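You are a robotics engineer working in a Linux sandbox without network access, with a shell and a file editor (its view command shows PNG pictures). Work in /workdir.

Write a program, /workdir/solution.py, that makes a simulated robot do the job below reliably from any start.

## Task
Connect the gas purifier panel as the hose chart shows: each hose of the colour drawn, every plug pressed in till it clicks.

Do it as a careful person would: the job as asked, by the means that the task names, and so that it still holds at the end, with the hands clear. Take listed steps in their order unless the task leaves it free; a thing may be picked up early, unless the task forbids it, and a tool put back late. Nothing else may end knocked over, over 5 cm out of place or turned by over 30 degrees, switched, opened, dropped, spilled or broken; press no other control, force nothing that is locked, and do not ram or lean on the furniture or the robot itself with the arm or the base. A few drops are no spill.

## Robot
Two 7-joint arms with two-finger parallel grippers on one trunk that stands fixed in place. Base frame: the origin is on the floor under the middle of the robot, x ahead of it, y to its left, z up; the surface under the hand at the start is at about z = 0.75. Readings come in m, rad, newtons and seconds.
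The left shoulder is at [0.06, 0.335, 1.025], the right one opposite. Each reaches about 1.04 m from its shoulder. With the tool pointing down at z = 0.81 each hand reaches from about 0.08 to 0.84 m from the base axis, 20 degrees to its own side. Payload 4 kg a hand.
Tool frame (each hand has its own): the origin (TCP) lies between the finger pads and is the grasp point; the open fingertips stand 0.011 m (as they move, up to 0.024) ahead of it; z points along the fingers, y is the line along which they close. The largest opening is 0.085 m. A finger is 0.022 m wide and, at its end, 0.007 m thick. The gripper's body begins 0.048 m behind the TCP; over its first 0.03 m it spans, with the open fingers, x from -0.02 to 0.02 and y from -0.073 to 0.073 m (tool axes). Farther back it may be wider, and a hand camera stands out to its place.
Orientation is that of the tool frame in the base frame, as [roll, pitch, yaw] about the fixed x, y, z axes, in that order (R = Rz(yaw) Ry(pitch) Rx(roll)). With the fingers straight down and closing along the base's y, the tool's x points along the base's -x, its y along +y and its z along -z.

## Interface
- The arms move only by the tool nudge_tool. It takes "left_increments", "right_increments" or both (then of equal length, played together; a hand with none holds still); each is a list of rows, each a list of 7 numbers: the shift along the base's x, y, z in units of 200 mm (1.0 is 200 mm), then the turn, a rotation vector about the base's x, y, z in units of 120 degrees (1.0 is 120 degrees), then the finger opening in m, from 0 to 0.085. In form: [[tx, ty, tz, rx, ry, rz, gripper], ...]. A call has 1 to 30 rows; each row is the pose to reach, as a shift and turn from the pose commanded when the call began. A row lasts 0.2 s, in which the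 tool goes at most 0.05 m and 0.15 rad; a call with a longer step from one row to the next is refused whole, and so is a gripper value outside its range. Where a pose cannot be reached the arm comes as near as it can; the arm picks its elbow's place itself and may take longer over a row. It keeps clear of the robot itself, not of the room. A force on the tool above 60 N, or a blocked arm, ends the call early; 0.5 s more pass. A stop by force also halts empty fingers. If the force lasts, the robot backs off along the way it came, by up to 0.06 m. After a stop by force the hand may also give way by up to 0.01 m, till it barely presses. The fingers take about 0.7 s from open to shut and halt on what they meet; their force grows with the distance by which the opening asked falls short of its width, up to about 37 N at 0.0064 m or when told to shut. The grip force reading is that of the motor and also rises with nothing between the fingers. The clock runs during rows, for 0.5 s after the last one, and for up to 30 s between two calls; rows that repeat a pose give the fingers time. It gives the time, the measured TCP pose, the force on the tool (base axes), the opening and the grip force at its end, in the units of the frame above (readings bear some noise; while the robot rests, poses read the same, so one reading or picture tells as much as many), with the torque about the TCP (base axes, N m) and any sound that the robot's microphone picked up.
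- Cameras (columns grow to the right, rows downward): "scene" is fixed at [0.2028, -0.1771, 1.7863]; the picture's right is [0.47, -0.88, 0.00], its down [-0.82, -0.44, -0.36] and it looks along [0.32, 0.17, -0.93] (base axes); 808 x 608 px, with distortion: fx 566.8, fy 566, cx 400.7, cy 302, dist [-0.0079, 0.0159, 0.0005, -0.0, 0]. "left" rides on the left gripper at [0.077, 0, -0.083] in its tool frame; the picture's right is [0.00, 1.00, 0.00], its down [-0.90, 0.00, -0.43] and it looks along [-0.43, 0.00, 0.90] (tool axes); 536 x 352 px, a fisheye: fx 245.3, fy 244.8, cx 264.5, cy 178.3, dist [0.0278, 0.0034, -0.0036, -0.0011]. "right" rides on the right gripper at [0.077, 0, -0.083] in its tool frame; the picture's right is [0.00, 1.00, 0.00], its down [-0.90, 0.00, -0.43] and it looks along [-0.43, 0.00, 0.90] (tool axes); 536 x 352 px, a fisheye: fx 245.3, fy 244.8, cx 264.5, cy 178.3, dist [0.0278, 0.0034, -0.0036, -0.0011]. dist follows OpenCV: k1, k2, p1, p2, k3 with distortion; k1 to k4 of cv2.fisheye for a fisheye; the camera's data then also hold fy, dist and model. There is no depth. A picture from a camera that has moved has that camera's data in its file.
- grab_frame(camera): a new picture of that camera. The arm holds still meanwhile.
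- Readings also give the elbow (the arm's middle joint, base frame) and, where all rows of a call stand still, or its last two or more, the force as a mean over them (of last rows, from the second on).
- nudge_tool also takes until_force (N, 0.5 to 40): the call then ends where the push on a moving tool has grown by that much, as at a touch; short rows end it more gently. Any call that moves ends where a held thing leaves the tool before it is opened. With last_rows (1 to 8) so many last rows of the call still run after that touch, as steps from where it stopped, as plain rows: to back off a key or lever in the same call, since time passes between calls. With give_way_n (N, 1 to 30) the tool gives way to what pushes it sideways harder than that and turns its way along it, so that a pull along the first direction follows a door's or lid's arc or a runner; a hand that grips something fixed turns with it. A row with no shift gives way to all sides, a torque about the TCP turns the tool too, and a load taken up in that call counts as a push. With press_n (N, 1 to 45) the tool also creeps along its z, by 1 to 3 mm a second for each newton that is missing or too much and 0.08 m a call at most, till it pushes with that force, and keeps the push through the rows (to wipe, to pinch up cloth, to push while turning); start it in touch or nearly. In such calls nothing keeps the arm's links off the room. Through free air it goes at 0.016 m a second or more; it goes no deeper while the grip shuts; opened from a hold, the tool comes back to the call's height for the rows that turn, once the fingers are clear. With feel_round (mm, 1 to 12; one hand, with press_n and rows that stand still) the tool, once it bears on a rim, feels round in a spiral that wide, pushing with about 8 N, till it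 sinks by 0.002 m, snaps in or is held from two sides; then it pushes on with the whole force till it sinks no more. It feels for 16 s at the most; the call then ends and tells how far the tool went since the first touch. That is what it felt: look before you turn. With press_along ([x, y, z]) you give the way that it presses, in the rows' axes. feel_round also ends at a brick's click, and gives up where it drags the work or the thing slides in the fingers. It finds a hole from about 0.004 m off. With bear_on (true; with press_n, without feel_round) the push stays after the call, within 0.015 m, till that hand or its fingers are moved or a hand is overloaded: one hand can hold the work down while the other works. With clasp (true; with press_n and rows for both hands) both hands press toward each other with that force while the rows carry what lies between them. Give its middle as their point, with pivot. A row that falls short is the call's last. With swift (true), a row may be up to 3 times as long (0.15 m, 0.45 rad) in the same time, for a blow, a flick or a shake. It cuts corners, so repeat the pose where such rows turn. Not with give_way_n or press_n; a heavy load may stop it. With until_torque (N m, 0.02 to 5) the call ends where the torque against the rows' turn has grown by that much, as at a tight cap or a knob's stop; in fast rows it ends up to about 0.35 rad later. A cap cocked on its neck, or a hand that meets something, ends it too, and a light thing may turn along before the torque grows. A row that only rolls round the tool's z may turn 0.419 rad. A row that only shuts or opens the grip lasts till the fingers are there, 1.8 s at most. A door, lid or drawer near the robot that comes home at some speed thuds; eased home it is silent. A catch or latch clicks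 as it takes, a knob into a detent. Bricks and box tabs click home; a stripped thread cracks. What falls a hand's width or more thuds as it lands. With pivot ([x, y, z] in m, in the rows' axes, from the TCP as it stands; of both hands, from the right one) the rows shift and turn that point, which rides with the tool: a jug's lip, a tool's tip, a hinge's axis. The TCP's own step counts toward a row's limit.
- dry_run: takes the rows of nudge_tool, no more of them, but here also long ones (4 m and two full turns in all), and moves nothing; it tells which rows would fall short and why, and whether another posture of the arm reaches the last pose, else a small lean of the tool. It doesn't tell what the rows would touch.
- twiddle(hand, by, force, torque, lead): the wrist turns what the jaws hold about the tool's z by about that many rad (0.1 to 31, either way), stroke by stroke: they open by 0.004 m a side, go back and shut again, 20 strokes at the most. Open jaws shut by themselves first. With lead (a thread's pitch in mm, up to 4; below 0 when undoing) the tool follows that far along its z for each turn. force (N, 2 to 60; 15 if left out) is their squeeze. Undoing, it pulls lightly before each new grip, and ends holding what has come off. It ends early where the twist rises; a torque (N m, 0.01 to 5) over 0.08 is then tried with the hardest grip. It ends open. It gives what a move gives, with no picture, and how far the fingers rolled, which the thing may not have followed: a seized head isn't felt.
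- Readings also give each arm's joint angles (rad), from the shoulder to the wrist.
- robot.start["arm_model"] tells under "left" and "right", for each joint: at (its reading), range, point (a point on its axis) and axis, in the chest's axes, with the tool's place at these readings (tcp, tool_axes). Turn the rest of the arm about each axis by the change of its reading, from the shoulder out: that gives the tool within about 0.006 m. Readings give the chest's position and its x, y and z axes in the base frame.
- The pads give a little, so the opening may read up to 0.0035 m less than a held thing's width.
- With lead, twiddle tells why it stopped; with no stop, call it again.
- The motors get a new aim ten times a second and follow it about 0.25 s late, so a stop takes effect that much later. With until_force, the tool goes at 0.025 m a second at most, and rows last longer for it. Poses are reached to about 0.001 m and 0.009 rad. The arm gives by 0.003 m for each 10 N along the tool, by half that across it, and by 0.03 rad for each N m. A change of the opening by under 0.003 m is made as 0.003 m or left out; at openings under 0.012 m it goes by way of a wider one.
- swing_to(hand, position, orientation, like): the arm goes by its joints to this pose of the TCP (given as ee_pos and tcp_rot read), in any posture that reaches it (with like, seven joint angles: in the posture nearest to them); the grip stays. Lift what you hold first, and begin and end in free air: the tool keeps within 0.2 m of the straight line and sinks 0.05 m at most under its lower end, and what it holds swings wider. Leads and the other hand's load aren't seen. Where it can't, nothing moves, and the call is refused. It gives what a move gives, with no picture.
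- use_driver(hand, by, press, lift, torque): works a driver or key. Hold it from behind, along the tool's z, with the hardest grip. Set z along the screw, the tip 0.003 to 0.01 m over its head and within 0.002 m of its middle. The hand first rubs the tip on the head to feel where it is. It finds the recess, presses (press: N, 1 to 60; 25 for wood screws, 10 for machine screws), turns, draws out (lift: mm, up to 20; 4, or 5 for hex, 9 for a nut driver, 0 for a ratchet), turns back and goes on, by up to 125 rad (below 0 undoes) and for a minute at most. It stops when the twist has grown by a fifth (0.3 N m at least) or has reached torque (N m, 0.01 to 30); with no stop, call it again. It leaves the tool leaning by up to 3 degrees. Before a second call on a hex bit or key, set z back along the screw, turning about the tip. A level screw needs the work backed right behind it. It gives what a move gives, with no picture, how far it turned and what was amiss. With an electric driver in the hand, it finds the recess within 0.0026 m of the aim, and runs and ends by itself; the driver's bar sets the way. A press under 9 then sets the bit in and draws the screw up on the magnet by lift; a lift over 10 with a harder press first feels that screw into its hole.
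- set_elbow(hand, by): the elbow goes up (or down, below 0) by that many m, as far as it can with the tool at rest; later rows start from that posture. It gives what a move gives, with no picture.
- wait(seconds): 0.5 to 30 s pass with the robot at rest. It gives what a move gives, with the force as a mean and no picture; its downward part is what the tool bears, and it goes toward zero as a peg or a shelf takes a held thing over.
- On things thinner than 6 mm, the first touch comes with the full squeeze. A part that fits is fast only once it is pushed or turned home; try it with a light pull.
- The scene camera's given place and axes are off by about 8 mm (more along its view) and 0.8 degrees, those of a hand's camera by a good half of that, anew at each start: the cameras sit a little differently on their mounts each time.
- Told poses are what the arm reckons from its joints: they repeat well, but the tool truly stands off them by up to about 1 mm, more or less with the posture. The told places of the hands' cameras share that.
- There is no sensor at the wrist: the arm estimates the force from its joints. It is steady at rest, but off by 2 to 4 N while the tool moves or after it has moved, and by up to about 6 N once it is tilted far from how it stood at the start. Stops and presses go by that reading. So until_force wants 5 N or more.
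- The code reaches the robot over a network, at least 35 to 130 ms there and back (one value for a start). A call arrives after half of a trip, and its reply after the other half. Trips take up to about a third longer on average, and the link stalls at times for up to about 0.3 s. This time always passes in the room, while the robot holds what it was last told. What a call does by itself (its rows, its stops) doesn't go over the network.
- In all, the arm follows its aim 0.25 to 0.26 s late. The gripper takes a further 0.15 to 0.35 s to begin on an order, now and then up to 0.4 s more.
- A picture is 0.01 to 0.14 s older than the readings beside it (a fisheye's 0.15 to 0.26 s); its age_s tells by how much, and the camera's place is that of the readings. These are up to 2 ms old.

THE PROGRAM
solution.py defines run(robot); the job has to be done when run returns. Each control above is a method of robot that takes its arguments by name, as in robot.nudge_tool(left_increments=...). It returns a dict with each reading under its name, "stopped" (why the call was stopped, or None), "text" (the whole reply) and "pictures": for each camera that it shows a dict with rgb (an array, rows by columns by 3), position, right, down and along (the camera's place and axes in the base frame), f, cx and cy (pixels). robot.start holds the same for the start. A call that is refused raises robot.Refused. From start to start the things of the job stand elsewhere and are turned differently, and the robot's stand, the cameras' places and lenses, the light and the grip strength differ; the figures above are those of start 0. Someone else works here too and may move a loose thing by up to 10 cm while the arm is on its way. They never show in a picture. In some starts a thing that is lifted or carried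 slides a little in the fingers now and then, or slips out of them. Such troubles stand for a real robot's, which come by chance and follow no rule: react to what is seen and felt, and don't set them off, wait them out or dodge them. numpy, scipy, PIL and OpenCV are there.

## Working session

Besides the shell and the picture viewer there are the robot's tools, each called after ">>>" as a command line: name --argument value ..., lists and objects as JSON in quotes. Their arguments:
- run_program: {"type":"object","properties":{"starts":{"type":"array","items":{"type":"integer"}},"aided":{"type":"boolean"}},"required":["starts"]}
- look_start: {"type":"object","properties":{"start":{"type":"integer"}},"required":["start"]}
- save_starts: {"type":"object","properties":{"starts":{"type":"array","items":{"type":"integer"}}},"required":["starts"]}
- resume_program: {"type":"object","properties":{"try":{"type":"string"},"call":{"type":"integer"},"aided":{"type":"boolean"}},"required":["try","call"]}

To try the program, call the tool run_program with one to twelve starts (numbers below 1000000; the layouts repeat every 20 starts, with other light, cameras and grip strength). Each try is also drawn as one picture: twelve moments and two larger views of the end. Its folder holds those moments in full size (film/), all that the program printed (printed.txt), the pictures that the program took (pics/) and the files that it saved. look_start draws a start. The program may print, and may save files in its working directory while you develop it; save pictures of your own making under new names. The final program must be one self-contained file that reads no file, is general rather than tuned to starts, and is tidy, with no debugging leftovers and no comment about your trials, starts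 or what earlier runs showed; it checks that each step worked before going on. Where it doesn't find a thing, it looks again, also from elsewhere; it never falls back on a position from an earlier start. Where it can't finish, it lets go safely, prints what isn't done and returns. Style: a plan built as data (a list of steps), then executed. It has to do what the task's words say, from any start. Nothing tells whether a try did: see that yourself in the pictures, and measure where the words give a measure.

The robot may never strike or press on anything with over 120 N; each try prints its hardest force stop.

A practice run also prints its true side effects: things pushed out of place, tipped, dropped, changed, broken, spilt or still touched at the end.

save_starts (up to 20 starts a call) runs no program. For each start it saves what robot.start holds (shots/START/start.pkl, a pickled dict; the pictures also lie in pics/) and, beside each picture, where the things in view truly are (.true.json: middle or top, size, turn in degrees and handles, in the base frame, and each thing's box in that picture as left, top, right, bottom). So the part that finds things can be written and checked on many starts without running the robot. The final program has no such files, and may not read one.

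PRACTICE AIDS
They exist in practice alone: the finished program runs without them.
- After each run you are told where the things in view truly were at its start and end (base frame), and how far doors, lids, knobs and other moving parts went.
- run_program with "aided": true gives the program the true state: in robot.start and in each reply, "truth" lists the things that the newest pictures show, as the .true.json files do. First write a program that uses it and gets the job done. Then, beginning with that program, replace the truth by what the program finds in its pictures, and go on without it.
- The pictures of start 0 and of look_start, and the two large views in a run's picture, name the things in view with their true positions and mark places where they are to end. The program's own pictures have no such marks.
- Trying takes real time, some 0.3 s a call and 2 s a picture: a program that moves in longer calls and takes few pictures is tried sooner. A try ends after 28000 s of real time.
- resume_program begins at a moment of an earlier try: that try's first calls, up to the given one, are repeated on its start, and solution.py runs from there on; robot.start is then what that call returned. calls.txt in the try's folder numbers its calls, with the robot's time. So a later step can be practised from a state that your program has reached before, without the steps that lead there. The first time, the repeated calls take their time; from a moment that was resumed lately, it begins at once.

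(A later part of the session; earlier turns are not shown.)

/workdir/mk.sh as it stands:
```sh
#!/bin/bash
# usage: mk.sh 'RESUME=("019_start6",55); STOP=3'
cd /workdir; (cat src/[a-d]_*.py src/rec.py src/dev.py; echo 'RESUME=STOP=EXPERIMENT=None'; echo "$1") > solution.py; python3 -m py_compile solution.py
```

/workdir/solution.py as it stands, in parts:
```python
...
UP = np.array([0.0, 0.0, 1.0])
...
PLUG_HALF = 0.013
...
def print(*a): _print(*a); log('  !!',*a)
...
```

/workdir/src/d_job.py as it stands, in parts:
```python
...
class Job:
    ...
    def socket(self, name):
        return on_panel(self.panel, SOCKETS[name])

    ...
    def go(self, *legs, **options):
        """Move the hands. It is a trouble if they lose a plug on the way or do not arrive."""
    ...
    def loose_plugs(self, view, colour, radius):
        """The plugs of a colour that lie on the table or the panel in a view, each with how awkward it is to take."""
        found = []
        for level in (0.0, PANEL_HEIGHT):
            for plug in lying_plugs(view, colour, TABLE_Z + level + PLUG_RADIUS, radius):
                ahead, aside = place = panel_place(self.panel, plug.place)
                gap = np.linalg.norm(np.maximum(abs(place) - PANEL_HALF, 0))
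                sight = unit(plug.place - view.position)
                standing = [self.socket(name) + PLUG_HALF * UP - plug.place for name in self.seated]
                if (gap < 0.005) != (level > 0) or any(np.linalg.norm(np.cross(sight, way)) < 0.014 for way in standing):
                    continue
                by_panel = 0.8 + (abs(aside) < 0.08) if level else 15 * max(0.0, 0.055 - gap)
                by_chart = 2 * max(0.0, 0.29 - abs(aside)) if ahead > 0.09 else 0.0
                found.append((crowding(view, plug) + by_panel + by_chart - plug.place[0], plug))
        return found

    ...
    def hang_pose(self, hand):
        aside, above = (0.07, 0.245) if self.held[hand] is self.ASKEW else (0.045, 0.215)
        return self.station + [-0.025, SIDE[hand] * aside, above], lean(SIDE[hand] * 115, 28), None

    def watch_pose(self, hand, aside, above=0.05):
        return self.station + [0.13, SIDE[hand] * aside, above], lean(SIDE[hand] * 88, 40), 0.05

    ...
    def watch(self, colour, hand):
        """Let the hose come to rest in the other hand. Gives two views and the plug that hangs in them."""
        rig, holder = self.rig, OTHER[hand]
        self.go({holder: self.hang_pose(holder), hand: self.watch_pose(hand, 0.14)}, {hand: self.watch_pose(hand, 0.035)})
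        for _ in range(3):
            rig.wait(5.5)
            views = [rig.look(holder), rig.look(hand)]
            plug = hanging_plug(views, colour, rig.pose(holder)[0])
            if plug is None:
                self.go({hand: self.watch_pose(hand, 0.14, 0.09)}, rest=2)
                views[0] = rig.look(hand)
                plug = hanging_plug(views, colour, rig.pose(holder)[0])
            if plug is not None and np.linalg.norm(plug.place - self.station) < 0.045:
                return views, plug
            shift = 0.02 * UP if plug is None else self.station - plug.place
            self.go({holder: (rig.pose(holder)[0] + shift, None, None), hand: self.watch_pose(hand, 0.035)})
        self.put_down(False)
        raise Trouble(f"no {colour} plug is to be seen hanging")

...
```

```bash
cd /workdir && cat src/rec.py src/dev.py; cat off.py pl.py pv.py post.py; ls runs
```

```text
# ================= development harness (not part of the final program)
import pickle, time, os, traceback
LOG=[]
def log(*a):
    if not LOG: LOG.append(open('trace.txt','w',buffering=1))
    LOG[0].write(' '.join(map(str,a))+'\n')
class Recorder:
    def __init__(s,robot):
        s._r=robot; s.Refused=robot.Refused; s.start=robot.start; s.n=0; s.truth=robot.start.get('truth'); s.t0=time.time(); s.last=robot.start
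        s.f=open('log.pkl','wb'); pickle.dump(('start',{},robot.start),s.f)
    def __getattr__(s,name):
        def call(**kw):
            t=time.time()
            try: r=getattr(s._r,name)(**kw)
            except s.Refused as e:
                log(f'      [refused {name}: {e}]'); raise
            s.n+=1; pickle.dump((name,kw,r),s.f); s.f.flush()
            if r.get('truth'): s.truth=r['truth']
            if 't' in r: s.last=r
            extra=[l for l in r['text'].split('\n') if not l.startswith(('t:','left_','right_','chest','left joints','right joints'))] if name!='grab_frame' else kw['camera']
            hs=[h for h in ('left','right') if h+'_increments' in kw or kw.get('hand')==h]
            log(f"      [{s.n} {name} t={r.get('t','')} real={time.time()-s.t0:.0f}(+{time.time()-t:.1f})",*[f"{h[0]}:{np.round(r[h+'_ee_pos'],3).tolist()} w={r[h+'_width']} F={r[h+'_contact_force']}" for h in hs],extra or '',']')
            return r
        return call
REC=[]; STEP=[0]
def _true(place):
    T=[t for t in (REC[0].truth or []) if 'plug' in t['name']]
    if not T: return None
    t=min(T,key=lambda t:np.linalg.norm(t['centre']-place))
    return t if np.linalg.norm(t['centre']-place)<0.03 else None
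def note(tag,*a):
    r3=lambda v,k=3:np.round(v,k).tolist()
    if a and isinstance(a[0],Plug):
        pl=a[0]; extra=''
        if len(a)>1 and a[1]:
            p,R=REC[1].rig.pose(a[1]); extra=f'inhand {r3(pl.place*1000,1)} {np.degrees(np.arctan2(pl.axis[0],pl.axis[2])):.1f}'; pl=Plug(p+R@pl.place,R@pl.axis,pl.match)
        t=_true(pl.place); e=''
        if t:
            y,ti=np.radians([t['yaw'],t['tilt']]); h=np.array([-np.sin(y),np.cos(y),0])
            c=[s*h*np.sin(ti)-UP*np.cos(ti) for s in(1,-1)]; ang=min(np.degrees(np.arccos(min(1,abs(x@pl.axis)))) for x in c)
            e=f"ERR {r3((pl.place+0.002*pl.axis-t['centre'])*1000,1)} ang {ang:.1f} truetilt {t['tilt']}"
        log('  ##',tag,r3(pl.place),f'tilt {np.degrees(np.arccos(-pl.axis[2])):.1f}',None if pl.match is None else r3(pl.match,2),extra,e,*[r3(x,1) if isinstance(x,np.ndarray) else x for x in a[2:]])
    else: log('  ##',tag,*a)
def checkpoint(job):
    n=REC[0].n+REC[0].base; rig=job.rig; rb=rig.robot; rig.robot=None
    pickle.dump((STEP[0],{k:(v if k!='rig' else {a:(b if a!='arms' else {h:x.__dict__ for h,x in b.items()}) for a,b in v.__dict__.items() if a!='reading'}) for k,v in _plain(job.__dict__).items()}),open(f'state_{n}.pkl','wb')); rig.robot=rb
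    log('== checkpoint',n,'step',STEP[0],{h:(v if v is None else 'askew' if v is Job.ASKEW else 'along') for h,v in job.held.items()},len(job.seated),[np.round(rig.reading[h+'_joint angles'],1).tolist() for h in HANDS])
def _plain(x):
    if isinstance(x,Plug): return ('PLUG',*x)
    if isinstance(x,dict): return {k:_plain(v) for k,v in x.items()}
    if isinstance(x,list): return [_plain(v) for v in x]
    return x
def _rich(x):
    if isinstance(x,tuple) and len(x) and isinstance(x[0],str) and x[0]=='PLUG': return Plug(*x[1:])
    if isinstance(x,str) and x==Job.ASKEW: return Job.ASKEW
    if isinstance(x,dict): return {k:_rich(v) for k,v in x.items()}
    if isinstance(x,list): return [_rich(v) for v in x]
    return x
_print=print
def print(*a): _print(*a); log('  !!',*a)
def run(robot):
    rec=Recorder(robot); rec.base=0; first=0
    if RESUME:
        first,d=pickle.load(open(f'/workdir/runs/{RESUME[0]}/state_{RESUME[1]}.pkl','rb')); rec.base=RESUME[1]
        rec.start=dict(robot.start,arm_model=pickle.load(open('/workdir/shots/0/start.pkl','rb'))['arm_model'])
        job=Job(rec); r=d.pop('rig'); arms=r.pop('arms'); r.pop('robot'); job.rig.__dict__.update(r); job.__dict__.update(_rich(d))
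        for h in HANDS: job.rig.arms[h].__dict__.update(arms[h])
    else: job=Job(rec)
    REC[:]=[rec,job]
    if EXPERIMENT: return EXPERIMENT(job)
    for i,(step,*arguments) in enumerate(PLAN):
        if i<first or (STOP and STOP<=i<len(PLAN)-1): continue
        STEP[0]=i; log('==== step',i,step.__name__,arguments)
        step(job,*arguments)
    job.rig.look('left'); job.rig.look('right')
    _print('open',job.open_ends(SOCKETS),'real',round(time.time()-rec.t0))
import pickle,glob,sys,os,time,importlib
import numpy as np,cv2
np.set_printoptions(precision=4,suppress=True,linewidth=200)
G={}
for f in sorted(glob.glob('/workdir/src/[a-d]_*.py')): exec(compile(open(f).read(),f,'exec'),G)
globals().update({k:v for k,v in G.items() if not k.startswith('__')})
def loadlog(f):
    if os.path.isdir(f): f+='/log.pkl'
    o=[]
    with open(f,'rb') as h:
        while True:
            try: o.append(pickle.load(h))
            except (EOFError,pickle.UnpicklingError): return o
def save(f,rgb): cv2.imwrite(f,cv2.cvtColor(np.clip(rgb,0,255).astype(np.uint8),cv2.COLOR_RGB2BGR))
def survey(s):
    f=glob.glob(f'/workdir/runs/01[67]_start{s}')[0]; lg=loadlog(f)
    v0=[View(lg[0][2]['pictures'][h],h) for h in HANDS]
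    vs=[View(r['pictures'][k['camera']],k['camera']) for n,k,r in lg if n=='grab_frame']
    c=f+'/cal.pkl'
    if not os.path.exists(c): pickle.dump(calibrate(vs,find_panel(v0)[0]),open(c,'wb'))
    panel,mount=pickle.load(open(c,'rb'))[:2]
    vs=[v.mounted(mount[v.hand]) for v in vs]
    for h in HANDS:
        w=white_of([v for v in vs if v.hand==h],panel)
        for v in vs:
            if v.hand==h: v.rgb=(v.rgb/w).astype(np.float32)
    return vs,panel
def tile(ims,cols,f='/workdir/v/m.png'):
    ims=list(ims)
    while len(ims)%cols: ims.append(ims[0]*0)
    save(f,np.vstack([np.hstack(ims[i:i+cols]) for i in range(0,len(ims),cols)]))
SS=[0,1,2,3,4,5,7,8,9,10,11,12,13,14,15,16]

import json
def truth0(s):
    T={}
    for f in glob.glob(f'/workdir/shots/{s}/pics/*.true.json'):
        for t in json.load(open(f))['things']:
            if 'plug' in t['name']: T[tuple(t['centre'])]=t
    return list(T.values())
def crop(v,plugs,half=0.035,n=240):
    c=v.project(plugs[0].place); r=half*v.pixels_per_metre(plugs[0].place); k=n/(2*r)
    M=np.array([[k,0,n/2-k*c[0]],[0,k,n/2-k*c[1]]]); im=cv2.warpAffine(v.rgb,M,(n,n),flags=cv2.INTER_CUBIC); im=np.clip(im*1.3,0,255).astype(np.uint8)
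    for pl,col in zip(plugs,((0,255,0),(255,255,0),(255,0,255))):
        px=np.vstack([outline(v,pl.place,pl.axis)[1],v.project(pl.place+pl.axis*PLUG_TIP)])
        for q in px: cv2.circle(im,tuple(np.round((q-c)*k+n/2).astype(int)),1,col,-1)
    return im

def state(run,call):
    c=max(int(f.split('_')[-1][:-4]) for f in glob.glob(f'/workdir/runs/{run}/state_*.pkl') if int(f.split('_')[-1][:-4])<=call)
    return pickle.load(open(f'/workdir/runs/{run}/state_{c}.pkl','rb'))[1]
_LG={}
def getlog(run):
    if run not in _LG: _LG[run]=loadlog('/workdir/runs/'+run)
    return _LG[run]
def getview(run,i,base=0):
    n,k,r=getlog(run)[i]; h=k['camera']; st=state(run,10000)['rig']
    return View(r['pictures'][h],h,st['white'][h]).mounted(st['mount'][h])
from off import *
def show(run,a,b):
    lg=loadlog('runs/'+run)
    for i,(n,k,r) in enumerate(lg):
        if not a<=i<=b or n=='grab_frame': continue
        h='left' if 'left_increments' in k else 'right'
        p=np.array(r[h+'_ee_pos']); R=Rotation.from_euler('xyz',r[h+'_tcp_rot']).as_matrix()
        T=[t for t in r.get('truth',[]) if 'plug' in t['name']]
        t=min(T,key=lambda t:np.linalg.norm(t['centre']-p)) if T else None
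        print(i,h[0],'tcp',p,'lean %.1f'%np.degrees(np.arccos(-R[2,2])),'roll %.1f'%np.degrees(np.arcsin(R[2,1])),r[h+'_contact_force'],r[h+'_moment'],r[h+'_finger_force'],t and (t['centre'],t['tilt'],t['yaw'],np.round(1000*R.T@(t['centre']-p),1).tolist()),r.get('heard') or '', {a:b for a,b in k.items() if 'incr' not in a and a not in('pivot','press_along')})
if __name__=='__main__': show(sys.argv[1],int(sys.argv[2]),int(sys.argv[3]))
from off import *
def pic(run,i):
    lg=LG.setdefault(run,None) or loadlog('runs/'+run); LG[run]=lg
    n,k,r=lg[i]; return r['pictures'][k['camera']]['rgb']
LG={}
if __name__=='__main__':
    ims=[]
    for a in sys.argv[2:]:
        run,idx=a.split(':')
        ims+=[np.clip(pic(run,int(i))*1.25,0,255) for i in idx.split(',')]
    tile(ims,int(sys.argv[1]))
from off import *
def swivel(arm,q):
    at,tool,pts,ax=arm.forward(np.array(q)); line=unit(pts[5]-arm.shoulder); e=pts[3]-arm.shoulder; e=unit(e-line*(e@line)); u=unit(UP-line*line[2])
    return np.degrees(np.arctan2(np.cross(u,e)@(-line*arm.side),u@e))
if __name__=='__main__':
    lg=loadlog('runs/'+sys.argv[1]); st=lg[0][2]
    if 'arm_model' not in st: st=pickle.load(open('shots/0/start.pkl','rb'))
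    arms={h:Arm(h,st) for h in HANDS}; t0=0
    for i,(n,k,r) in enumerate(lg):
        if n!='nudge_tool' or not int(sys.argv[2])<=i<=int(sys.argv[3]): continue
        s=''
        for h in HANDS:
            if h+'_increments' in k:
                q=r[h+'_joint angles']; R=Rotation.from_euler('xyz',r[h+'_tcp_rot']).as_matrix()
                s+=f" {h[0]} {np.round(r[h+'_ee_pos'],2)} az{np.degrees(np.arctan2(R[1,0],R[0,0])):.0f} ln{np.degrees(np.arccos(-R[2,2])):.0f} sw{swivel(arms[h],q):.0f} q{np.round(q,1).tolist()}"
        print(i,len(k.get('left_increments') or k.get('right_increments')),s)
    print(arms['left'].range.T)
002_start1
003_start0
004_start6
005_start6
006_start6
007_start6
008_start6
009_start6
010_start6
011_start6
012_start6
013_start6
014_start6
015_start6
016_start1
016_start16
016_start7
016_start8
017_start0
017_start10
017_start11
017_start12
017_start13
017_start14
017_start15
017_start2
017_start3
017_start4
017_start5
017_start9
018_start0
018_start2
018_start3
018_start6
019_start0
019_start2
019_start3
019_start6
020_start0
021_start0
021_start2
021_start3
021_start6
```

```bash
cd /workdir && python3 - <<'E'
s=open('src/d_job.py').read()
s=s.replace("""                standing = [self.socket(name) + PLUG_HALF * UP - plug.place for name in self.seated]
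                if (gap < 0.005) != (level > 0) or any(np.linalg.norm(np.cross(sight, way)) < 0.014 for way in standing):
                    continue
""","""                seated = [self.socket(name) + PLUG_HALF * UP - plug.place for name in self.seated]
                if (gap < 0.005) != (level > 0) or any(np.linalg.norm(np.cross(sight, way)) < 0.014 for way in seated):
                    continue
""")
s=s.replace("""        self.go({holder: self.hang_pose(holder), hand: self.watch_pose(hand, 0.14)}, {hand: self.watch_pose(hand, 0.035)})
""","""        self.go({holder: self.hang_pose(holder), hand: self.watch_pose(hand, 0.14)},
                {hand: self.watch_pose(hand, 0.035)})
""")
open('src/d_job.py','w').write(s)
E
./mk.sh ''; awk 'length>120{print FILENAME": "FNR}' src/[a-d]_*.py; python3 -m pyflakes solution.py 2>&1 | head -20; cat smoke.py
```

```text
python3.13: No module named pyflakes
"""replays a recorded run's pictures against an ideal robot: catches typos only"""
import sys,os,runpy,pickle,numpy as np
from scipy.spatial.transform import Rotation as Rot
sys.path.insert(0,'/workdir'); from off import loadlog
lg=loadlog('/workdir/runs/'+sys.argv[1]); os.makedirs('/tmp/smoke',exist_ok=True); os.chdir('/tmp/smoke')
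class R:
    class Refused(Exception): pass
    def __init__(s):
        s.start=lg[0][2]; s.st={k:v for k,v in s.start.items() if k not in('pictures','arm_model')}; s.pics={h:[r for n,k,r in lg if n=='grab_frame' and k['camera']==h] for h in('left','right','scene')}
    def nudge_tool(s,**k):
        s.st=dict(s.st,text='',heard='snap' if 'press_n' in k else None)
        for h in('left','right'):
            if h+'_increments' in k:
                rows=np.array([[0]*7]+k[h+'_increments'],float); assert len(rows)<=31
                assert np.linalg.norm(np.diff(rows[:,:3],axis=0),axis=1).max()*0.2<=0.05 and np.linalg.norm(np.diff(rows[:,3:6],axis=0),axis=1).max()*2.094<=0.151
                r=rows[-1]; s.st[h+'_ee_pos']=list(s.st[h+'_ee_pos']+r[:3]*0.2); s.st[h+'_width']=max(r[6],0.015)
                s.st[h+'_tcp_rot']=list((Rot.from_rotvec(r[3:6]*np.radians(120))*Rot.from_euler('xyz',s.st[h+'_tcp_rot'])).as_euler('xyz'))
        return s.st
    def swing_to(s,hand,position,orientation,like): s.st=dict(s.st,**{hand+'_ee_pos':position,hand+'_tcp_rot':orientation}); return s.st
    def wait(s,seconds): return s.st
    def grab_frame(s,camera): p=s.pics[camera]; return p.pop(0) if len(p)>1 else p[0]
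runpy.run_path('/workdir/solution.py')['run'](R())
```

```bash
cd /workdir && cat > names.py <<'E'
"""poor man's pyflakes: undefined globals and unknown self./rig. attributes"""
import ast,sys,builtins,symtable,re
src=open(sys.argv[1] if len(sys.argv)>1 else 'solution.py').read()
t=symtable.symtable(src,'s','exec'); G={s.get_name() for s in t.get_symbols() if s.is_assigned() or s.is_imported() or s.is_namespace()}
used=set()
def walk(t):
    for s in t.get_symbols():
        if s.is_global() and s.is_referenced():
            used.add(s.get_name())
            if s.get_name() not in G and not hasattr(builtins,s.get_name()): print('undefined',s.get_name(),'in',t.get_name())
        if t.get_type()=='function' and s.is_local() and s.is_assigned() and not s.is_referenced() and s.get_name()!='_' and not any(s.get_name() in c.get_identifiers() for c in t.get_children()): print('unused local',s.get_name(),t.get_name())
    for c in t.get_children(): walk(c)
walk(t)
print('unused globals',G-used)
tree=ast.parse(src); C={}
for c in tree.body:
    if isinstance(c,ast.ClassDef):
        C[c.name]={n.name for n in c.body if isinstance(n,ast.FunctionDef)}|{x.id for n in c.body if isinstance(n,ast.Assign) for x in n.targets}|{n.attr for n in ast.walk(c) if isinstance(n,ast.Attribute) and isinstance(n.ctx,ast.Store)}
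for c in tree.body:
    if isinstance(c,ast.ClassDef):
        for n in ast.walk(c):
            if isinstance(n,ast.Attribute):
                b=ast.unparse(n.value)
                if b=='self' and n.attr not in C[c.name]: print('no attr',c.name,n.attr)
                if b in('rig','self.rig') and n.attr not in C['Rig']: print('no attr Rig',n.attr)
for k,v in C.items():
    for a in v:
        if a!='__init__' and len(re.findall(r'\b'+a+r'\b',src))<2: print('unused',k,a)
E
python3 names.py
```

```text
unused local leg path
unused local k path
unused local at play
unused local tool play
unused local noise find_panel
unused local within calibrate
unused local sockets misfit
unused local spots white_of
unused local side crowding
unused local along crowding
unused local ti note
unused local h note
unused globals {'traceback', 'os', 'run'}
unused Recorder __getattr__
```

>>> run_program --starts '[0,3,6,7]' --aided true

```text
start 0: the program ran to its end; ended at 1171 s after 665 calls; force stops 0; side effects: none; picture: runs/022_start0/film.png
truly, at the start (base frame, m): brown gas hose middle [0.609, 0.26, 0.753]; brown hose plug middle [0.526, 0.28, 0.757], turned -90.0 degrees; brown hose plug middle [0.526, 0.24, 0.757], turned -90.0 degrees; brown gas hose middle [0.501, -0.184, 0.753]; brown hose plug middle [0.416, -0.17, 0.757], turned -86.0 degrees; brown hose plug middle [0.419, -0.21, 0.757], turned -87.0 degrees; brown gas hose middle [0.839, -0.278, 0.753]; brown hose plug middle [0.754, -0.275, 0.757], turned -78.0 degrees; brown hose plug middle [0.762, -0.314, 0.757], turned -79.0 degrees; red gas hose middle [0.7, 0.315, 0.753]; red hose plug middle [0.623, 0.347, 0.757], turned -102.0 degrees; red hose plug middle [0.614,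 0.308, 0.757], turned -103.0 degrees; red gas hose middle [0.844, -0.198, 0.753]; red hose plug middle [0.762, -0.167, 0.757], turned -89.0 degrees; red hose plug middle [0.763, -0.207, 0.757], turned -89.0 degrees; blue gas hose middle [0.818, 0.298, 0.753]
truly, at the end (base frame, m): brown gas hose middle [0.68, 0.116, 0.836]; brown hose plug middle [0.667, 0.176, 0.801], turned 151.0 degrees; brown hose plug middle [0.622, 0.106, 0.801], turned -66.0 degrees; brown gas hose middle [0.426, 0.086, 0.769]; brown hose plug middle [0.421, 0.033, 0.758], turned -133.0 degrees; brown hose plug middle [0.409, 0.014, 0.758], turned -146.0 degrees; brown gas hose middle [0.696, -0.085, 0.832]; brown hose plug middle [0.664, -0.053, 0.801], turned -128.0 degrees; brown hose plug middle [0.648, -0.124, 0.801], turned 35.0 degrees; red gas hose middle [0.586, 0.117, 0.844]; red hose plug middle [0.601, 0.18, 0.801], turned 118.0 degrees; red hose plug middle [0.519, 0.113, 0.801], turned -55.0 degrees; red gas hose middle [0.574, -0.057, 0.839]; red hose plug middle [0.508, -0.042, 0.801], turned -138.0 degrees; red hose plug middle [0.582, -0.12, 0.801], turned 37.0 degrees; blue gas hose middle [0.406, 0.004, 0.758]
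OXYGEN IN to MOISTURE OUT: the brown plug does not hang still
OXYGEN IN to MOISTURE OUT: the brown plug does not hang still
OXYGEN IN to MOISTURE OUT: the brown plug does not hang still
OXYGEN IN to MOISTURE OUT: the brown plug does not hang still
OXYGEN IN to MOISTURE OUT: the brown plug does not hang still
OXYGEN IN to MOISTURE OUT: the brown plug does not hang still
OXYGEN IN to MOISTURE OUT: the brown plug does not hang still
OXYGEN IN to MOISTURE OUT: the brown plug does not hang still
AIR to DUST IN: the blue plug gave way to the hand
AIR to DUST IN: the blue plug gave way to the hand
AIR to DUST IN: the blue plug gave way to the hand
AIR to DUST IN: the blue plug gave way to the hand
AIR to DUST IN: the blue plug gave way to the hand
AIR to DUST IN: the blue plug gave way to the hand
AIR to DUST IN: the blue plug gave way to the hand
AIR to DUST IN: the blue plug gave way to the hand
DUST OUT to FLAME: the blue plug gave way to the hand
CARBON OUT to FUEL: the red plug gave way to the hand
OXYGEN IN to MOISTURE OUT: a hand did not get to its place (out of reach)
OXYGEN IN to MOISTURE OUT: no brown plug is to be seen hanging
OXYGEN IN to MOISTURE OUT: something is in the way of the fingers at the brown plug
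OXYGEN IN to MOISTURE OUT: something is in the way of the fingers at the brown plug
OXYGEN IN to MOISTURE OUT: something is in the way of the fingers at the brown plug
OXYGEN IN to MOISTURE OUT: something is in the way of the fingers at the brown plug
OXYGEN IN to MOISTURE OUT: something is in the way of the fingers at the brown plug
OXYGEN IN to MOISTURE OUT: something is in the way of the fingers at the brown plug
AIR to DUST IN: a hand did not get to its place (out of reach)
AIR to DUST IN: a hand did not get to its place (out of reach)
AIR to DUST IN: a hand did not get to its place (out of reach)
AIR to DUST IN: a hand did not get to its place (out of reach)
AIR to DUST IN: a hand did not get to its place (out of reach)
AIR to DUST IN: a hand did not get to its place (out of reach)
AIR to DUST IN: a hand did not get to its place (out of reach)
AIR to DUST IN: a hand did not get to its place (out of reach)
open ['AIR', 'OXYGEN IN', 'DUST IN', 'MOISTURE OUT'] real 1527

start 3: the program ran to its end; ended at 1115 s after 634 calls; force stops 0; side effects: none; picture: runs/022_start3/film.png
truly, at the start (base frame, m): brown gas hose middle [0.526, 0.02, 0.753]; brown hose plug middle [0.466, 0.081, 0.758], turned -122.0 degrees; brown hose plug middle [0.445, 0.047, 0.757], turned -122.0 degrees; brown gas hose middle [0.543, -0.323, 0.753]; brown hose plug middle [0.464, -0.356, 0.757], turned -54.0 degrees; brown hose plug middle [0.488, -0.389, 0.757], turned -54.0 degrees; brown gas hose middle [0.791, -0.39, 0.753]; brown hose plug middle [0.707, -0.376, 0.758], turned -86.0 degrees; brown hose plug middle [0.709, -0.416, 0.757], turned -87.0 degrees; red gas hose middle [0.627, 0.192, 0.753]; red hose plug middle [0.558, 0.244, 0.757], turned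 -113.0 degrees; red hose plug middle [0.543, 0.207, 0.757], turned -114.0 degrees; red gas hose middle [0.815, -0.301, 0.753]; red hose plug middle [0.73, -0.291, 0.757], turned -81.0 degrees; red hose plug middle [0.736, -0.331, 0.757], turned -82.0 degrees; blue gas hose middle [0.789, 0.175, 0.753]
truly, at the end (base frame, m): brown gas hose middle [0.649, 0.044, 0.874]; brown hose plug middle [0.649, 0.004, 0.801], turned -7.0 degrees; brown hose plug middle [0.69, 0.076, 0.801], turned -175.0 degrees; brown gas hose middle [0.703, -0.081, 0.833]; brown hose plug middle [0.701, 0.003, 0.801], turned -158.0 degrees; brown hose plug middle [0.647, -0.152, 0.801], turned 29.0 degrees; brown gas hose middle [0.733, -0.182, 0.831]; brown hose plug middle [0.699, -0.153, 0.801], turned -115.0 degrees; brown hose plug middle [0.686, -0.225, 0.801], turned 28.0 degrees; red gas hose middle [0.608, 0.012, 0.833]; red hose plug middle [0.624, 0.077, 0.801], turned 106.0 degrees; red hose plug middle [0.545, 0.005, 0.801], turned -56.0 degrees; red gas hose middle [0.609, -0.16, 0.845]; red hose plug middle [0.543, -0.151, 0.801], turned -122.0 degrees; red hose plug middle [0.62, -0.224, 0.801], turned 62.0 degrees; blue gas hose middle [0.396, -0.108, 0.77]
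AIR to DUST IN: the blue plug gave way to the hand
AIR to DUST IN: a plug slipped out of the fingers
AIR to DUST IN: the blue plug gave way to the hand
AIR to DUST IN: the blue plug gave way to the hand
AIR to DUST IN: the blue plug gave way to the hand
AIR to DUST IN: the blue plug gave way to the hand
AIR to DUST IN: the blue plug gave way to the hand
AIR to DUST IN: the blue plug gave way to the hand
DUST OUT to FLAME: the blue plug gave way to the hand
DUST OUT to FLAME: the blue plug gave way to the hand
DUST OUT to FLAME: the blue plug does not hang still
CARBON OUT to FUEL: the red plug gave way to the hand
HYDROGEN to CARBON IN: a plug slipped out of the fingers
AIR to DUST IN: the blue plug gave way to the hand
AIR to DUST IN: the blue plug gave way to the hand
AIR to DUST IN: the blue plug gave way to the hand
AIR to DUST IN: the blue plug gave way to the hand
AIR to DUST IN: the blue plug gave way to the hand
AIR to DUST IN: the blue plug gave way to the hand
AIR to DUST IN: the blue plug gave way to the hand
AIR to DUST IN: the blue plug gave way to the hand
open ['AIR', 'DUST IN'] real 1529

start 6: the program ran to its end; ended at 1555 s after 836 calls; force stops 0; side effects: none; picture: runs/022_start6/film.png
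truly, at the start (base frame, m): brown gas hose middle [0.471, 0.266, 0.753]; brown hose plug middle [0.39, 0.238, 0.757], turned -59.0 degrees; brown hose plug middle [0.412, 0.204, 0.757], turned -58.0 degrees; brown gas hose middle [0.487, -0.267, 0.753]; brown hose plug middle [0.402, -0.263, 0.757], turned -79.0 degrees; brown hose plug middle [0.409, -0.303, 0.757], turned -79.0 degrees; brown gas hose middle [0.769, -0.331, 0.753]; brown hose plug middle [0.684, -0.322, 0.757], turned -82.0 degrees; brown hose plug middle [0.689, -0.362, 0.757], turned -83.0 degrees; red gas hose middle [0.477, 0.311, 0.755]; red hose plug middle [0.39, 0.323, 0.757], turned -85.0 degrees; red hose plug middle [0.4, 0.278, 0.758], turned -81.0 degrees; red gas hose middle [0.772, -0.254, 0.753]; red hose plug middle [0.688, -0.237, 0.757], turned -88.0 degrees; red hose plug middle [0.69, -0.277, 0.757], turned -88.0 degrees; blue gas hose middle [0.733, 0.247, 0.753]
truly, at the end (base frame, m): brown gas hose middle [0.376, -0.036, 0.754]; brown hose plug middle [0.408, -0.123, 0.758], turned -62.0 degrees; brown hose plug middle [0.404, 0.036, 0.758], turned 59.0 degrees; brown gas hose middle [0.646, 0.077, 0.839]; brown hose plug middle [0.627, 0.125, 0.801], turned -158.0 degrees; brown hose plug middle [0.584, 0.055, 0.801], turned -9.0 degrees; brown gas hose middle [0.663, -0.135, 0.835]; brown hose plug middle [0.629, -0.103, 0.801], turned -122.0 degrees; brown hose plug middle [0.614, -0.175, 0.801], turned 25.0 degrees; red gas hose middle [0.543, 0.063, 0.835]; red hose plug middle [0.561, 0.128, 0.801], turned 107.0 degrees; red hose plug middle [0.48, 0.06, 0.801], turned -57.0 degrees; red gas hose middle [0.537, -0.106, 0.833]; red hose plug middle [0.473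, -0.096, 0.801], turned -125.0 degrees; red hose plug middle [0.548, -0.172, 0.801], turned 67.0 degrees; blue gas hose middle [0.384, 0.129, 0.789]
 the hand
AIR to DUST IN: the blue plug gave way to the hand
AIR to DUST IN: the blue plug gave way to the hand
AIR to DUST IN: the blue plug gave way to the hand
AIR to DUST IN: the blue plug gave way to the hand
AIR to DUST IN: the blue plug gave way to the hand
AIR to DUST IN: the blue plug gave way to the hand
AIR to DUST IN: the blue plug gave way to the hand
DUST OUT to FLAME: the blue plug gave way to the hand
DUST OUT to FLAME: the blue plug gave way to the hand
DUST OUT to FLAME: the blue plug gave way to the hand
DUST OUT to FLAME: the blue plug gave way to the hand
DUST OUT to FLAME: the blue plug gave way to the hand
DUST OUT to FLAME: the blue plug gave way to the hand
DUST OUT to FLAME: the blue plug gave way to the hand
DUST OUT to FLAME: the blue plug gave way to the hand
OXYGEN IN to MOISTURE OUT: a hand did not get to its place (out of reach)
OXYGEN IN to MOISTURE OUT: a hand did not get to its place (out of reach)
OXYGEN IN to MOISTURE OUT: a hand did not get to its place (out of reach)
OXYGEN IN to MOISTURE OUT: a hand did not get to its place (out of reach)
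OXYGEN IN to MOISTURE OUT: a hand did not get to its place (out of reach)
OXYGEN IN to MOISTURE OUT: a hand did not get to its place (out of reach)
OXYGEN IN to MOISTURE OUT: a hand did not get to its place (out of reach)
OXYGEN IN to MOISTURE OUT: a hand did not get to its place (out of reach)
AIR to DUST IN: a hand did not get to its place (out of reach)
AIR to DUST IN: a hand did not get to its place (out of reach)
AIR to DUST IN: a hand did not get to its place (out of reach)
AIR to DUST IN: a hand did not get to its place (out of reach)
AIR to DUST IN: a hand did not get to its place (out of reach)
AIR to DUST IN: a hand did not get to its place (out of reach)
AIR to DUST IN: a hand did not get to its place (out of reach)
AIR to DUST IN: a hand did not get to its place (out of reach)
DUST OUT to FLAME: the blue plug is no longer where it was
DUST OUT to FLAME: a hand did not get to its place (out of reach)
DUST OUT to FLAME: a hand did not get to its place (out of reach)
DUST OUT to FLAME: a hand did not get to its place (out of reach)
DUST OUT to FLAME: a hand did not get to its place (out of reach)
DUST OUT to FLAME: a hand did not get to its place (out of reach)
DUST OUT to FLAME: a hand did not get to its place (out of reach)
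DUST OUT to FLAME: a hand did not get to its place (out of reach)
open ['AIR', 'OXYGEN IN', 'DUST IN', 'MOISTURE OUT', 'DUST OUT', 'FLAME'] real 1919

start 7: the program crashed; ended at 993 s after 543 calls; force stops 0; side effects: none; picture: runs/022_start7/film.png
truly, at the start (base frame, m): brown gas hose middle [0.656, 0.189, 0.753]; brown hose plug middle [0.58, 0.228, 0.757], turned -104.0 degrees; brown hose plug middle [0.571, 0.19, 0.757], turned -104.0 degrees; brown gas hose middle [0.636, -0.373, 0.753]; brown hose plug middle [0.573, -0.315, 0.757], turned -119.0 degrees; brown hose plug middle [0.553, -0.35, 0.757], turned -119.0 degrees; brown gas hose middle [0.807, -0.386, 0.753]; brown hose plug middle [0.75, -0.322, 0.757], turned -125.0 degrees; brown hose plug middle [0.727, -0.355, 0.757], turned -125.0 degrees; red gas hose middle [0.532, 0.287, 0.753]; red hose plug middle [0.448, 0.299, 0.757], turned -85.0 degrees; red hose plug middle [0.451, 0.259, 0.757], turned -85.0 degrees; red gas hose middle [0.729, -0.186, 0.753]; red hose plug middle [0.673, -0.127, 0.757], turned -90.0 degrees; red hose plug middle [0.673, -0.167, 0.757], turned -90.0 degrees; blue gas hose middle [0.789, 0.25, 0.753]
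truly, at the end (base frame, m): brown gas hose middle [0.594, -0.04, 0.837]; brown hose plug middle [0.59, 0.049, 0.801], turned 140.0 degrees; brown hose plug middle [0.542, -0.108, 0.801], turned -12.0 degrees; brown gas hose middle [0.598, 0.075, 0.835]; brown hose plug middle [0.576, 0.121, 0.801], turned -155.0 degrees; brown hose plug middle [0.538, 0.048, 0.801], turned 2.0 degrees; brown gas hose middle [0.645, -0.151, 0.792]; brown hose plug middle [0.627, -0.249, 0.758], turned 176.0 degrees; brown hose plug middle [0.594, -0.107, 0.801], turned -167.0 degrees; red gas hose middle [0.371, -0.055, 0.773]; red hose plug middle [0.41, 0.008, 0.798], turned 169.0 degrees; red hose plug middle [0.377, 0.034, 0.761], turned 170.0 degrees; red gas hose middle [0.455, 0.103, 0.821]; red hose plug middle [0.51, 0.119, 0.801], turned 59.0 degrees; red hose plug middle [0.434, 0.045, 0.801], turned 91.0 degrees; blue gas hose middle [0.499, 0.085, 0.823]
et to its place (out of reach)
AIR to DUST IN: a hand did not get to its place (out of reach)
AIR to DUST IN: a hand did not get to its place (out of reach)
AIR to DUST IN: a hand did not get to its place (out of reach)
AIR to DUST IN: a hand did not get to its place (out of reach)
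DUST OUT to FLAME: a hand did not get to its place (out of reach)
DUST OUT to FLAME: a hand did not get to its place (out of reach)
DUST OUT to FLAME: a hand did not get to its place (out of reach)
DUST OUT to FLAME: a hand did not get to its place (out of reach)
DUST OUT to FLAME: a hand did not get to its place (out of reach)
DUST OUT to FLAME: a hand did not get to its place (out of reach)
DUST OUT to FLAME: a hand did not get to its place (out of reach)
DUST OUT to FLAME: a hand did not get to its place (out of reach)
CARBON OUT to FUEL: the red plug gave way to the hand
CARBON OUT to FUEL: a hand did not get to its place (out of reach)
CARBON OUT to FUEL: a hand did not get to its place (out of reach)
CARBON OUT to FUEL: a hand did not get to its place (out of reach)
CARBON OUT to FUEL: a hand did not get to its place (out of reach)
CARBON OUT to FUEL: a hand did not get to its place (out of reach)
CARBON OUT to FUEL: a hand did not get to its place (out of reach)
CARBON OUT to FUEL: a hand did not get to its place (out of reach)
HYDROGEN to CARBON IN: a hand did not get to its place (out of reach)
HYDROGEN to CARBON IN: the red plug does not hang still
Traceback (most recent call last):
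  File "solution.py", line 1046, in run
    step(job,*arguments)
    ~~~~^^^^^^^^^^^^^^^^
  File "solution.py", line 670, in inspect
    views = self.look_from(self.panel[0] - 0.04, 0.13, 0.98, 180, 0)
  File "solution.py", line 591, in look_from
    self.go({hand: (np.array([ahead, self.panel[1] + side * aside, height]), lean(side * azimuth, tilt), 0.085)
    ~~~~~~~^^^^^^^^^^^^^^^^^^^^^^^^^^^^^^^^^^^^^^^^^^^^^^^^^^^^^^^^^^^^^^^^^^^^^^^^^^^^^^^^^^^^^^^^^^^^^^^^^^^^
  File "solution.py", line 572, in go
    raise Trouble(f"a hand did not get to its place ({self.rig.reading['stopped'] or 'out of reach'})")
<run_path>.Trouble: a hand did not get to its place (out of reach)
```

```bash
cd /workdir && grep -E '##|!!|====' runs/022_start3/trace.txt | cut -c1-190 | head -130
```

```text
==== step 0 take_posture []
==== step 1 survey []
  ## panel [ 0.624 -0.076  0.79   0.   ] 0.51833
  ## choices brown [[0.712, -0.416, 0.757], [0.71, -0.375, 0.757], [0.49, -0.387, 0.758], [0.466, -0.355, 0.758], [0.446, 0.047, 0.757], [0.467, 0.08, 0.757]]
  ## choices red [[0.738, -0.33, 0.757], [0.559, 0.242, 0.757], [0.544, 0.206, 0.757], [0.732, -0.291, 0.757]]
  ## choices blue [[0.71, 0.202, 0.757], [0.705, 0.162, 0.757], [0.626, -0.332, 0.757], [0.65, -0.3, 0.757]]
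==== step 2 connect ['brown', 'OXYGEN OUT', 'CARRIER']
  ## lying [0.711, -0.415, 0.757] tilt 90.0 [1.0]  ERR [4.3, 1.0, 0.4] ang 2.4 truetilt 90
  ## hanging [0.432, -0.039, 0.901] tilt 6.5 [0.74, 1.0]  ERR [-0.2, -1.1, 0.1] ang 3.5 truetilt 6
  ## hanging2 [0.433, -0.038, 0.901] tilt 5.4 [0.76, 0.95, 1.0]  ERR [0.6, -1.9, 0.3] ang 4.5 truetilt 6
  ## between [0.433, -0.039, 0.9] tilt 5.8 [0.88]  ERR [0.9, -3.3, -1.1] ang 4.5 truetilt 6 [-0.3, -0.2, 2.0]
  ## held [0.433, -0.038, 0.901] tilt 5.1 None inhand [2.6, -0.0, 19.8] 35.0 ERR [0.8, -1.7, 0.4] ang 3.9 truetilt 5
  ## hanging [0.435, -0.038, 0.916] tilt 8.9 [1.0, 0.98]  ERR [-0.8, 0.1, -0.2] ang 16.6 truetilt 15
  ## hanging2 [0.436, -0.038, 0.916] tilt 14.0 [0.93, 1.0, 0.79]  ERR [-0.3, -0.3, 0.3] ang 6.1 truetilt 15
  ## between [0.436, -0.038, 0.917] tilt 15.6 [0.95]  ERR [-0.5, 0.0, 0.7] ang 5.7 truetilt 15 [-0.4, 0.3, -0.1]
  ## held [0.437, -0.039, 0.916] tilt 14.1 None inhand [1.7, 0.0, 20.4] 35.0 ERR [-0.8, -0.7, -0.2] ang 5.8 truetilt 14
  ## hover [0.7, -0.152, 0.829] tilt 0.3 None inhand [2.6, -0.0, 19.8] 35.0 ERR [1.1, -0.3, 1.0] ang 1.0 truetilt 1 slide 1.3 match 0.83
  ## pressed 12.1 snap
  ## hover [0.686, -0.224, 0.829] tilt 0.3 None inhand [1.7, 0.0, 20.4] 35.0 ERR [-0.0, 0.0, 0.0] ang 0.7 truetilt 1 slide -1.5 match 0.60
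  ## pressed 12.6 snap
==== step 3 connect ['brown', 'OXYGEN IN', 'MOISTURE OUT']
  ## lying [0.489, -0.387, 0.757] tilt 90.0 [1.0]  ERR [3.0, 3.0, 0.5] ang 0.2 truetilt 90
  ## hanging [0.432, -0.029, 0.903] tilt 11.3 [0.79, 0.98]  ERR [0.9, 0.4, 0.1] ang 6.3 truetilt 6
  ## hanging2 [0.431, -0.03, 0.903] tilt 6.5 [0.76, 0.9, 0.86]  ERR [-1.3, 0.8, 1.2] ang 7.5 truetilt 6
  ## between [0.433, -0.034, 0.901] tilt 6.2 [0.93]  ERR [0.8, -2.8, -0.7] ang 7.2 truetilt 6 [-2.4, 0.6, 3.9]
  ## held [0.431, -0.03, 0.903] tilt 6.8 None inhand [2.9, -0.0, 19.9] 35.2 ERR [-0.1, 1.0, 1.1] ang 7.6 truetilt 6
  ## hanging [0.436, -0.047, 0.898] tilt 7.8 [0.98, 0.98]  ERR [-0.1, 0.0, -0.3] ang 15.7 truetilt 14
  ## hanging2 [0.437, -0.048, 0.898] tilt 14.3 [1.0, 0.98, 0.95]  ERR [0.5, -0.5, 0.3] ang 3.6 truetilt 14
  ## between [0.438, -0.046, 0.898] tilt 14.9 [0.98]  ERR [1.3, 0.7, 0.4] ang 3.4 truetilt 14 [-1.3, -0.2, 0.7]
  ## held [0.437, -0.048, 0.898] tilt 14.4 None inhand [2.0, -0.0, 19.9] 35.2 ERR [0.5, -0.5, 0.4] ang 3.6 truetilt 14
  ## hover [0.701, 0.003, 0.829] tilt 0.1 None inhand [2.9, -0.0, 19.9] 35.2 ERR [-1.4, 0.2, 1.2] ang 1.0 truetilt 1 slide -0.0 match 0.60
  ## pressed 11.6 snap
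  ## hover [0.647, -0.152, 0.829] tilt 0.3 None inhand [2.0, -0.0, 19.9] 35.2 ERR [-0.3, -0.6, 0.1] ang 0.8 truetilt 1 slide -0.5 match 0.69
  ## pressed 12.0 snap
==== step 4 connect ['brown', 'HELIUM', 'MOISTURE IN']
  ## lying [0.446, 0.046, 0.757] tilt 90.0 [0.93]  ERR [3.0, -1.8, 0.4] ang 2.1 truetilt 90
  ## hanging [0.445, -0.033, 0.892] tilt 2.5 [0.98, 0.98]  ERR [0.0, -0.2, 0.0] ang 5.9 truetilt 8
  ## hanging2 [0.445, -0.034, 0.892] tilt 6.5 [0.95, 1.0, 0.95]  ERR [0.2, -0.4, 0.2] ang 4.0 truetilt 8
  ## between [0.446, -0.032, 0.892] tilt 6.5 [0.95]  ERR [0.7, 0.9, -0.1] ang 3.8 truetilt 8 [-0.9, 0.1, 1.0]
  ## held [0.445, -0.034, 0.892] tilt 6.4 None inhand [2.0, 0.0, 19.9] 35.0 ERR [0.2, -0.5, 0.2] ang 4.0 truetilt 8
  ## hanging [0.414, -0.035, 0.915] tilt 9.5 [0.98, 0.98]  ERR [-0.3, -1.1, -0.2] ang 10.1 truetilt 19
  ## hanging2 [0.415, -0.034, 0.916] tilt 18.2 [1.0, 0.98, 0.98]  ERR [0.6, -0.3, 1.0] ang 12.2 truetilt 19
  ## between [0.416, -0.036, 0.914] tilt 19.4 [0.88]  ERR [1.5, -2.8, -0.9] ang 12.2 truetilt 19 [-1.0, 0.4, 3.0]
  ## held [0.416, -0.034, 0.916] tilt 18.0 None inhand [1.9, -0.0, 20.4] 34.7 ERR [0.3, -0.0, 0.7] ang 11.8 truetilt 18
  ## hover [0.649, 0.004, 0.829] tilt 0.1 None inhand [2.0, 0.0, 19.9] 35.0 ERR [-0.8, 0.1, 0.8] ang 0.9 truetilt 1 slide -0.5 match 0.57
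  ## pressed 11.9 snap
  ## hover [0.69, 0.076, 0.829] tilt 0.3 None inhand [1.9, -0.0, 20.4] 34.7 ERR [-0.4, -0.3, 1.5] ang 0.3 truetilt 0 slide 1.2 match 0.79
  ## pressed 11.5 snap
==== step 5 connect ['blue', 'AIR', 'DUST IN']
  ## lying [0.71, 0.202, 0.757] tilt 90.0 [1.0]  
  ## hanging [0.434, -0.043, 0.908] tilt 6.2 [1.0, 1.0]  
  ## hanging2 [0.434, -0.042, 0.909] tilt 4.3 [1.0, 0.93, 0.71]  
  ## between [0.437, -0.037, 0.907] tilt 6.0 [0.93]   [-3.8, -0.5, 4.8]
  !! AIR to DUST IN: the blue plug gave way to the hand
  ## hanging [0.435, -0.039, 0.906] tilt 5.4 [1.0, 0.95]  
  ## hanging2 [0.435, -0.039, 0.907] tilt 3.5 [0.98, 0.95, 0.86]  
  ## between [0.437, -0.035, 0.906] tilt 5.0 [0.93]   [-3.2, -0.3, 3.5]
  ## held [0.435, -0.039, 0.907] tilt 3.5 None inhand [1.5, 0.0, 19.5] 34.9 
  ## hanging [0.439, -0.035, 0.9] tilt 10.4 [1.0, 0.9]  
  ## hanging2 [0.439, -0.034, 0.9] tilt 16.3 [0.98, 0.88, 0.86]  
  ## between [0.441, -0.038, 0.898] tilt 14.6 [1.0]   [-1.6, 0.3, 4.5]
  ## held [0.439, -0.035, 0.901] tilt 16.0 None inhand [2.1, 0.0, 20.5] 34.9 
  !! AIR to DUST IN: a plug slipped out of the fingers
  ## hanging [0.438, -0.035, 0.898] tilt 12.6 [1.0, 0.88]  
  ## hanging2 [0.439, -0.034, 0.899] tilt 13.7 [1.0, 0.88, 0.86]  
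  ## between [0.441, -0.04, 0.895] tilt 13.7 [0.98]   [-3.0, -0.0, 6.7]
  !! AIR to DUST IN: the blue plug gave way to the hand
  ## hanging [0.438, -0.035, 0.899] tilt 10.8 [1.0, 0.95]  
  ## hanging2 [0.439, -0.034, 0.898] tilt 13.0 [1.0, 0.93, 0.74]  
  ## between [0.441, -0.04, 0.895] tilt 13.0 [1.0]   [-2.8, 0.1, 6.2]
  !! AIR to DUST IN: the blue plug gave way to the hand
  ## hanging [0.438, -0.035, 0.899] tilt 10.4 [1.0, 0.93]  
  ## hanging2 [0.439, -0.034, 0.899] tilt 15.1 [0.98, 0.95, 0.79]  
  ## between [0.44, -0.04, 0.895] tilt 13.9 [0.98]   [-2.7, -0.3, 7.1]
  !! AIR to DUST IN: the blue plug gave way to the hand
  ## hanging [0.439, -0.035, 0.899] tilt 7.3 [1.0, 0.86]  
  ## hanging2 [0.439, -0.034, 0.899] tilt 11.7 [1.0, 0.83, 0.88]  
  ## between [0.441, -0.04, 0.895] tilt 12.7 [0.95]   [-3.1, 0.1, 6.3]
  !! AIR to DUST IN: the blue plug gave way to the hand
  ## hanging [0.439, -0.034, 0.899] tilt 8.3 [1.0, 0.88]  
  ## hanging2 [0.439, -0.034, 0.898] tilt 12.8 [1.0, 0.9, 0.83]  
  ## between [0.441, -0.04, 0.895] tilt 13.5 [0.95]   [-3.2, 0.1, 6.5]
  !! AIR to DUST IN: the blue plug gave way to the hand
  ## hanging [0.439, -0.035, 0.899] tilt 8.4 [1.0, 0.9]  
  ## hanging2 [0.439, -0.035, 0.898] tilt 12.4 [0.93, 0.93, 0.88]  
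  ## between [0.44, -0.039, 0.895] tilt 12.7 [0.95]   [-1.7, -0.2, 5.0]
  !! AIR to DUST IN: the blue plug gave way to the hand
==== step 6 connect ['blue', 'DUST OUT', 'FLAME']
  ## lying [0.63, -0.335, 0.757] tilt 90.0 [0.95]  
  ## hanging [0.432, -0.027, 0.904] tilt 10.5 [1.0, 1.0]  
  ## hanging2 [0.431, -0.028, 0.904] tilt 5.8 [1.0, 0.98, 0.81]  
  ## between [0.434, -0.033, 0.9] tilt 6.6 [1.0]   [-3.1, 0.5, 5.8]
  !! DUST OUT to FLAME: the blue plug gave way to the hand
  ## hanging [0.433, -0.029, 0.903] tilt 9.4 [1.0, 1.0]  
  ## hanging2 [0.432, -0.03, 0.903] tilt 5.2 [1.0, 1.0, 0.93]  
  ## between [0.434, -0.033, 0.9] tilt 6.0 [0.98]   [-2.1, 0.4, 4.4]
  ## held [0.432, -0.029, 0.903] tilt 5.1 None inhand [2.7, -0.0, 19.4] 35.0 
  ## hanging [0.442, -0.034, 0.898] tilt 11.5 [0.98, 0.95]  
  ## hanging2 [0.443, -0.035, 0.899] tilt 13.2 [0.98, 0.9, 0.76]  
  ## between [0.444, -0.031, 0.897] tilt 13.8 [1.0]   [-2.8, 0.5, 4.1]
  !! DUST OUT to FLAME: the blue plug gave way to the hand
  ## hanging [0.442, -0.034, 0.898] tilt 13.7 [0.9, 0.88]  
  ## hanging2 [0.443, -0.035, 0.899] tilt 13.0 [0.98, 0.88, 0.69]  
  !! DUST OUT to FLAME: the blue plug does not hang still
  ## hanging [0.442, -0.035, 0.898] tilt 11.5 [1.0, 0.86]  
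  ## hanging2 [0.441, -0.033, 0.897] tilt 12.2 [0.69, 0.9, 0.88]  
  ## between [0.441, -0.032, 0.896] tilt 13.2 [1.0]   [-0.3, -0.1, 1.4]
  ## held [0.441, -0.033, 0.897] tilt 11.9 None inhand [1.6, 0.0, 19.8] 35.0 
  ## hover [0.596, -0.151, 0.829] tilt 0.3 None inhand [2.7, -0.0, 19.4] 35.0  slide 1.3 match 0.83
  ## pressed 10.7 snap
  ## hover [0.554, -0.223, 0.829] tilt 0.0 None inhand [1.6, 0.0, 19.8] 35.0  slide 1.5 match 0.86
  ## pressed 11.3 snap
==== step 7 connect ['red', 'CARBON OUT', 'FUEL']
  ## lying [0.738, -0.33, 0.757] tilt 90.0 [0.9]  ERR [3.7, 1.5, 0.5] ang 1.6 truetilt 90
  ## hanging [0.434, -0.032, 0.905] tilt 9.4 [1.0, 1.0]  ERR [0.6, -0.5, 0.6] ang 1.7 truetilt 8
  ## hanging2 [0.433, -0.032, 0.905] tilt 6.5 [0.86, 0.93, 0.9]  ERR [-1.0, 1.7, 1.8] ang 9.9 truetilt 8
  ## between [0.436, -0.037, 0.902] tilt 6.5 [1.0]  ERR [1.5, -3.3, -1.2] ang 10.3 truetilt 8 [-3.1, 0.4, 5.5]
  !! CARBON OUT to FUEL: the red plug gave way to the hand
  ## hanging [0.435, -0.036, 0.904] tilt 8.5 [1.0, 1.0]  ERR [1.2, -0.2, 0.4] ang 0.9 truetilt 8
  ## hanging2 [0.435, -0.036, 0.905] tilt 6.9 [0.93, 0.98, 0.88]  ERR [0.7, 0.1, 0.6] ang 9.6 truetilt 8
  ## between [0.436, -0.039, 0.903] tilt 6.7 [0.98]  ERR [1.9, -3.2, -1.3] ang 9.1 truetilt 8 [-1.8, -0.1, 3.5]
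  ## held [0.435, -0.036, 0.905] tilt 6.9 None inhand [2.0, 0.0, 20.2] 35.0 ERR [-0.4, 0.1, 0.7] ang 9.0 truetilt 7
  ## hanging [0.435, -0.038, 0.898] tilt 9.1 [0.93, 1.0]  ERR [-0.8, 0.5, -0.9] ang 11.9 truetilt 14
  ## hanging2 [0.436, -0.039, 0.899] tilt 11.7 [0.93, 1.0, 0.81]  ERR [-0.2, 0.0, 0.1] ang 4.4 truetilt 14
  ## between [0.437, -0.037, 0.899] tilt 13.4 [0.93]  ERR [0.9, 2.2, -0.4] ang 3.7 truetilt 14 [-1.7, -0.2, 1.8]
  ## held [0.437, -0.039, 0.899] tilt 11.5 None inhand [1.2, 0.0, 20.5] 34.8 ERR [0.4, 0.4, 1.1] ang 3.7 truetilt 12
  ## hover [0.544, -0.151, 0.83] tilt 0.3 None inhand [2.0, 0.0, 20.2] 35.0 ERR [-0.3, 0.1, 1.8] ang 0.9 truetilt 1 slide 1.5 match 0.76
  ## pressed 11.4 snap
  ## hover [0.62, -0.222, 0.83] tilt 0.3 None inhand [1.2, 0.0, 20.5] 34.8 ERR [0.5, 0.6, 0.7] ang 1.8 truetilt 2 slide 0.4 match 0.79
  ## pressed 11.5 snap
```

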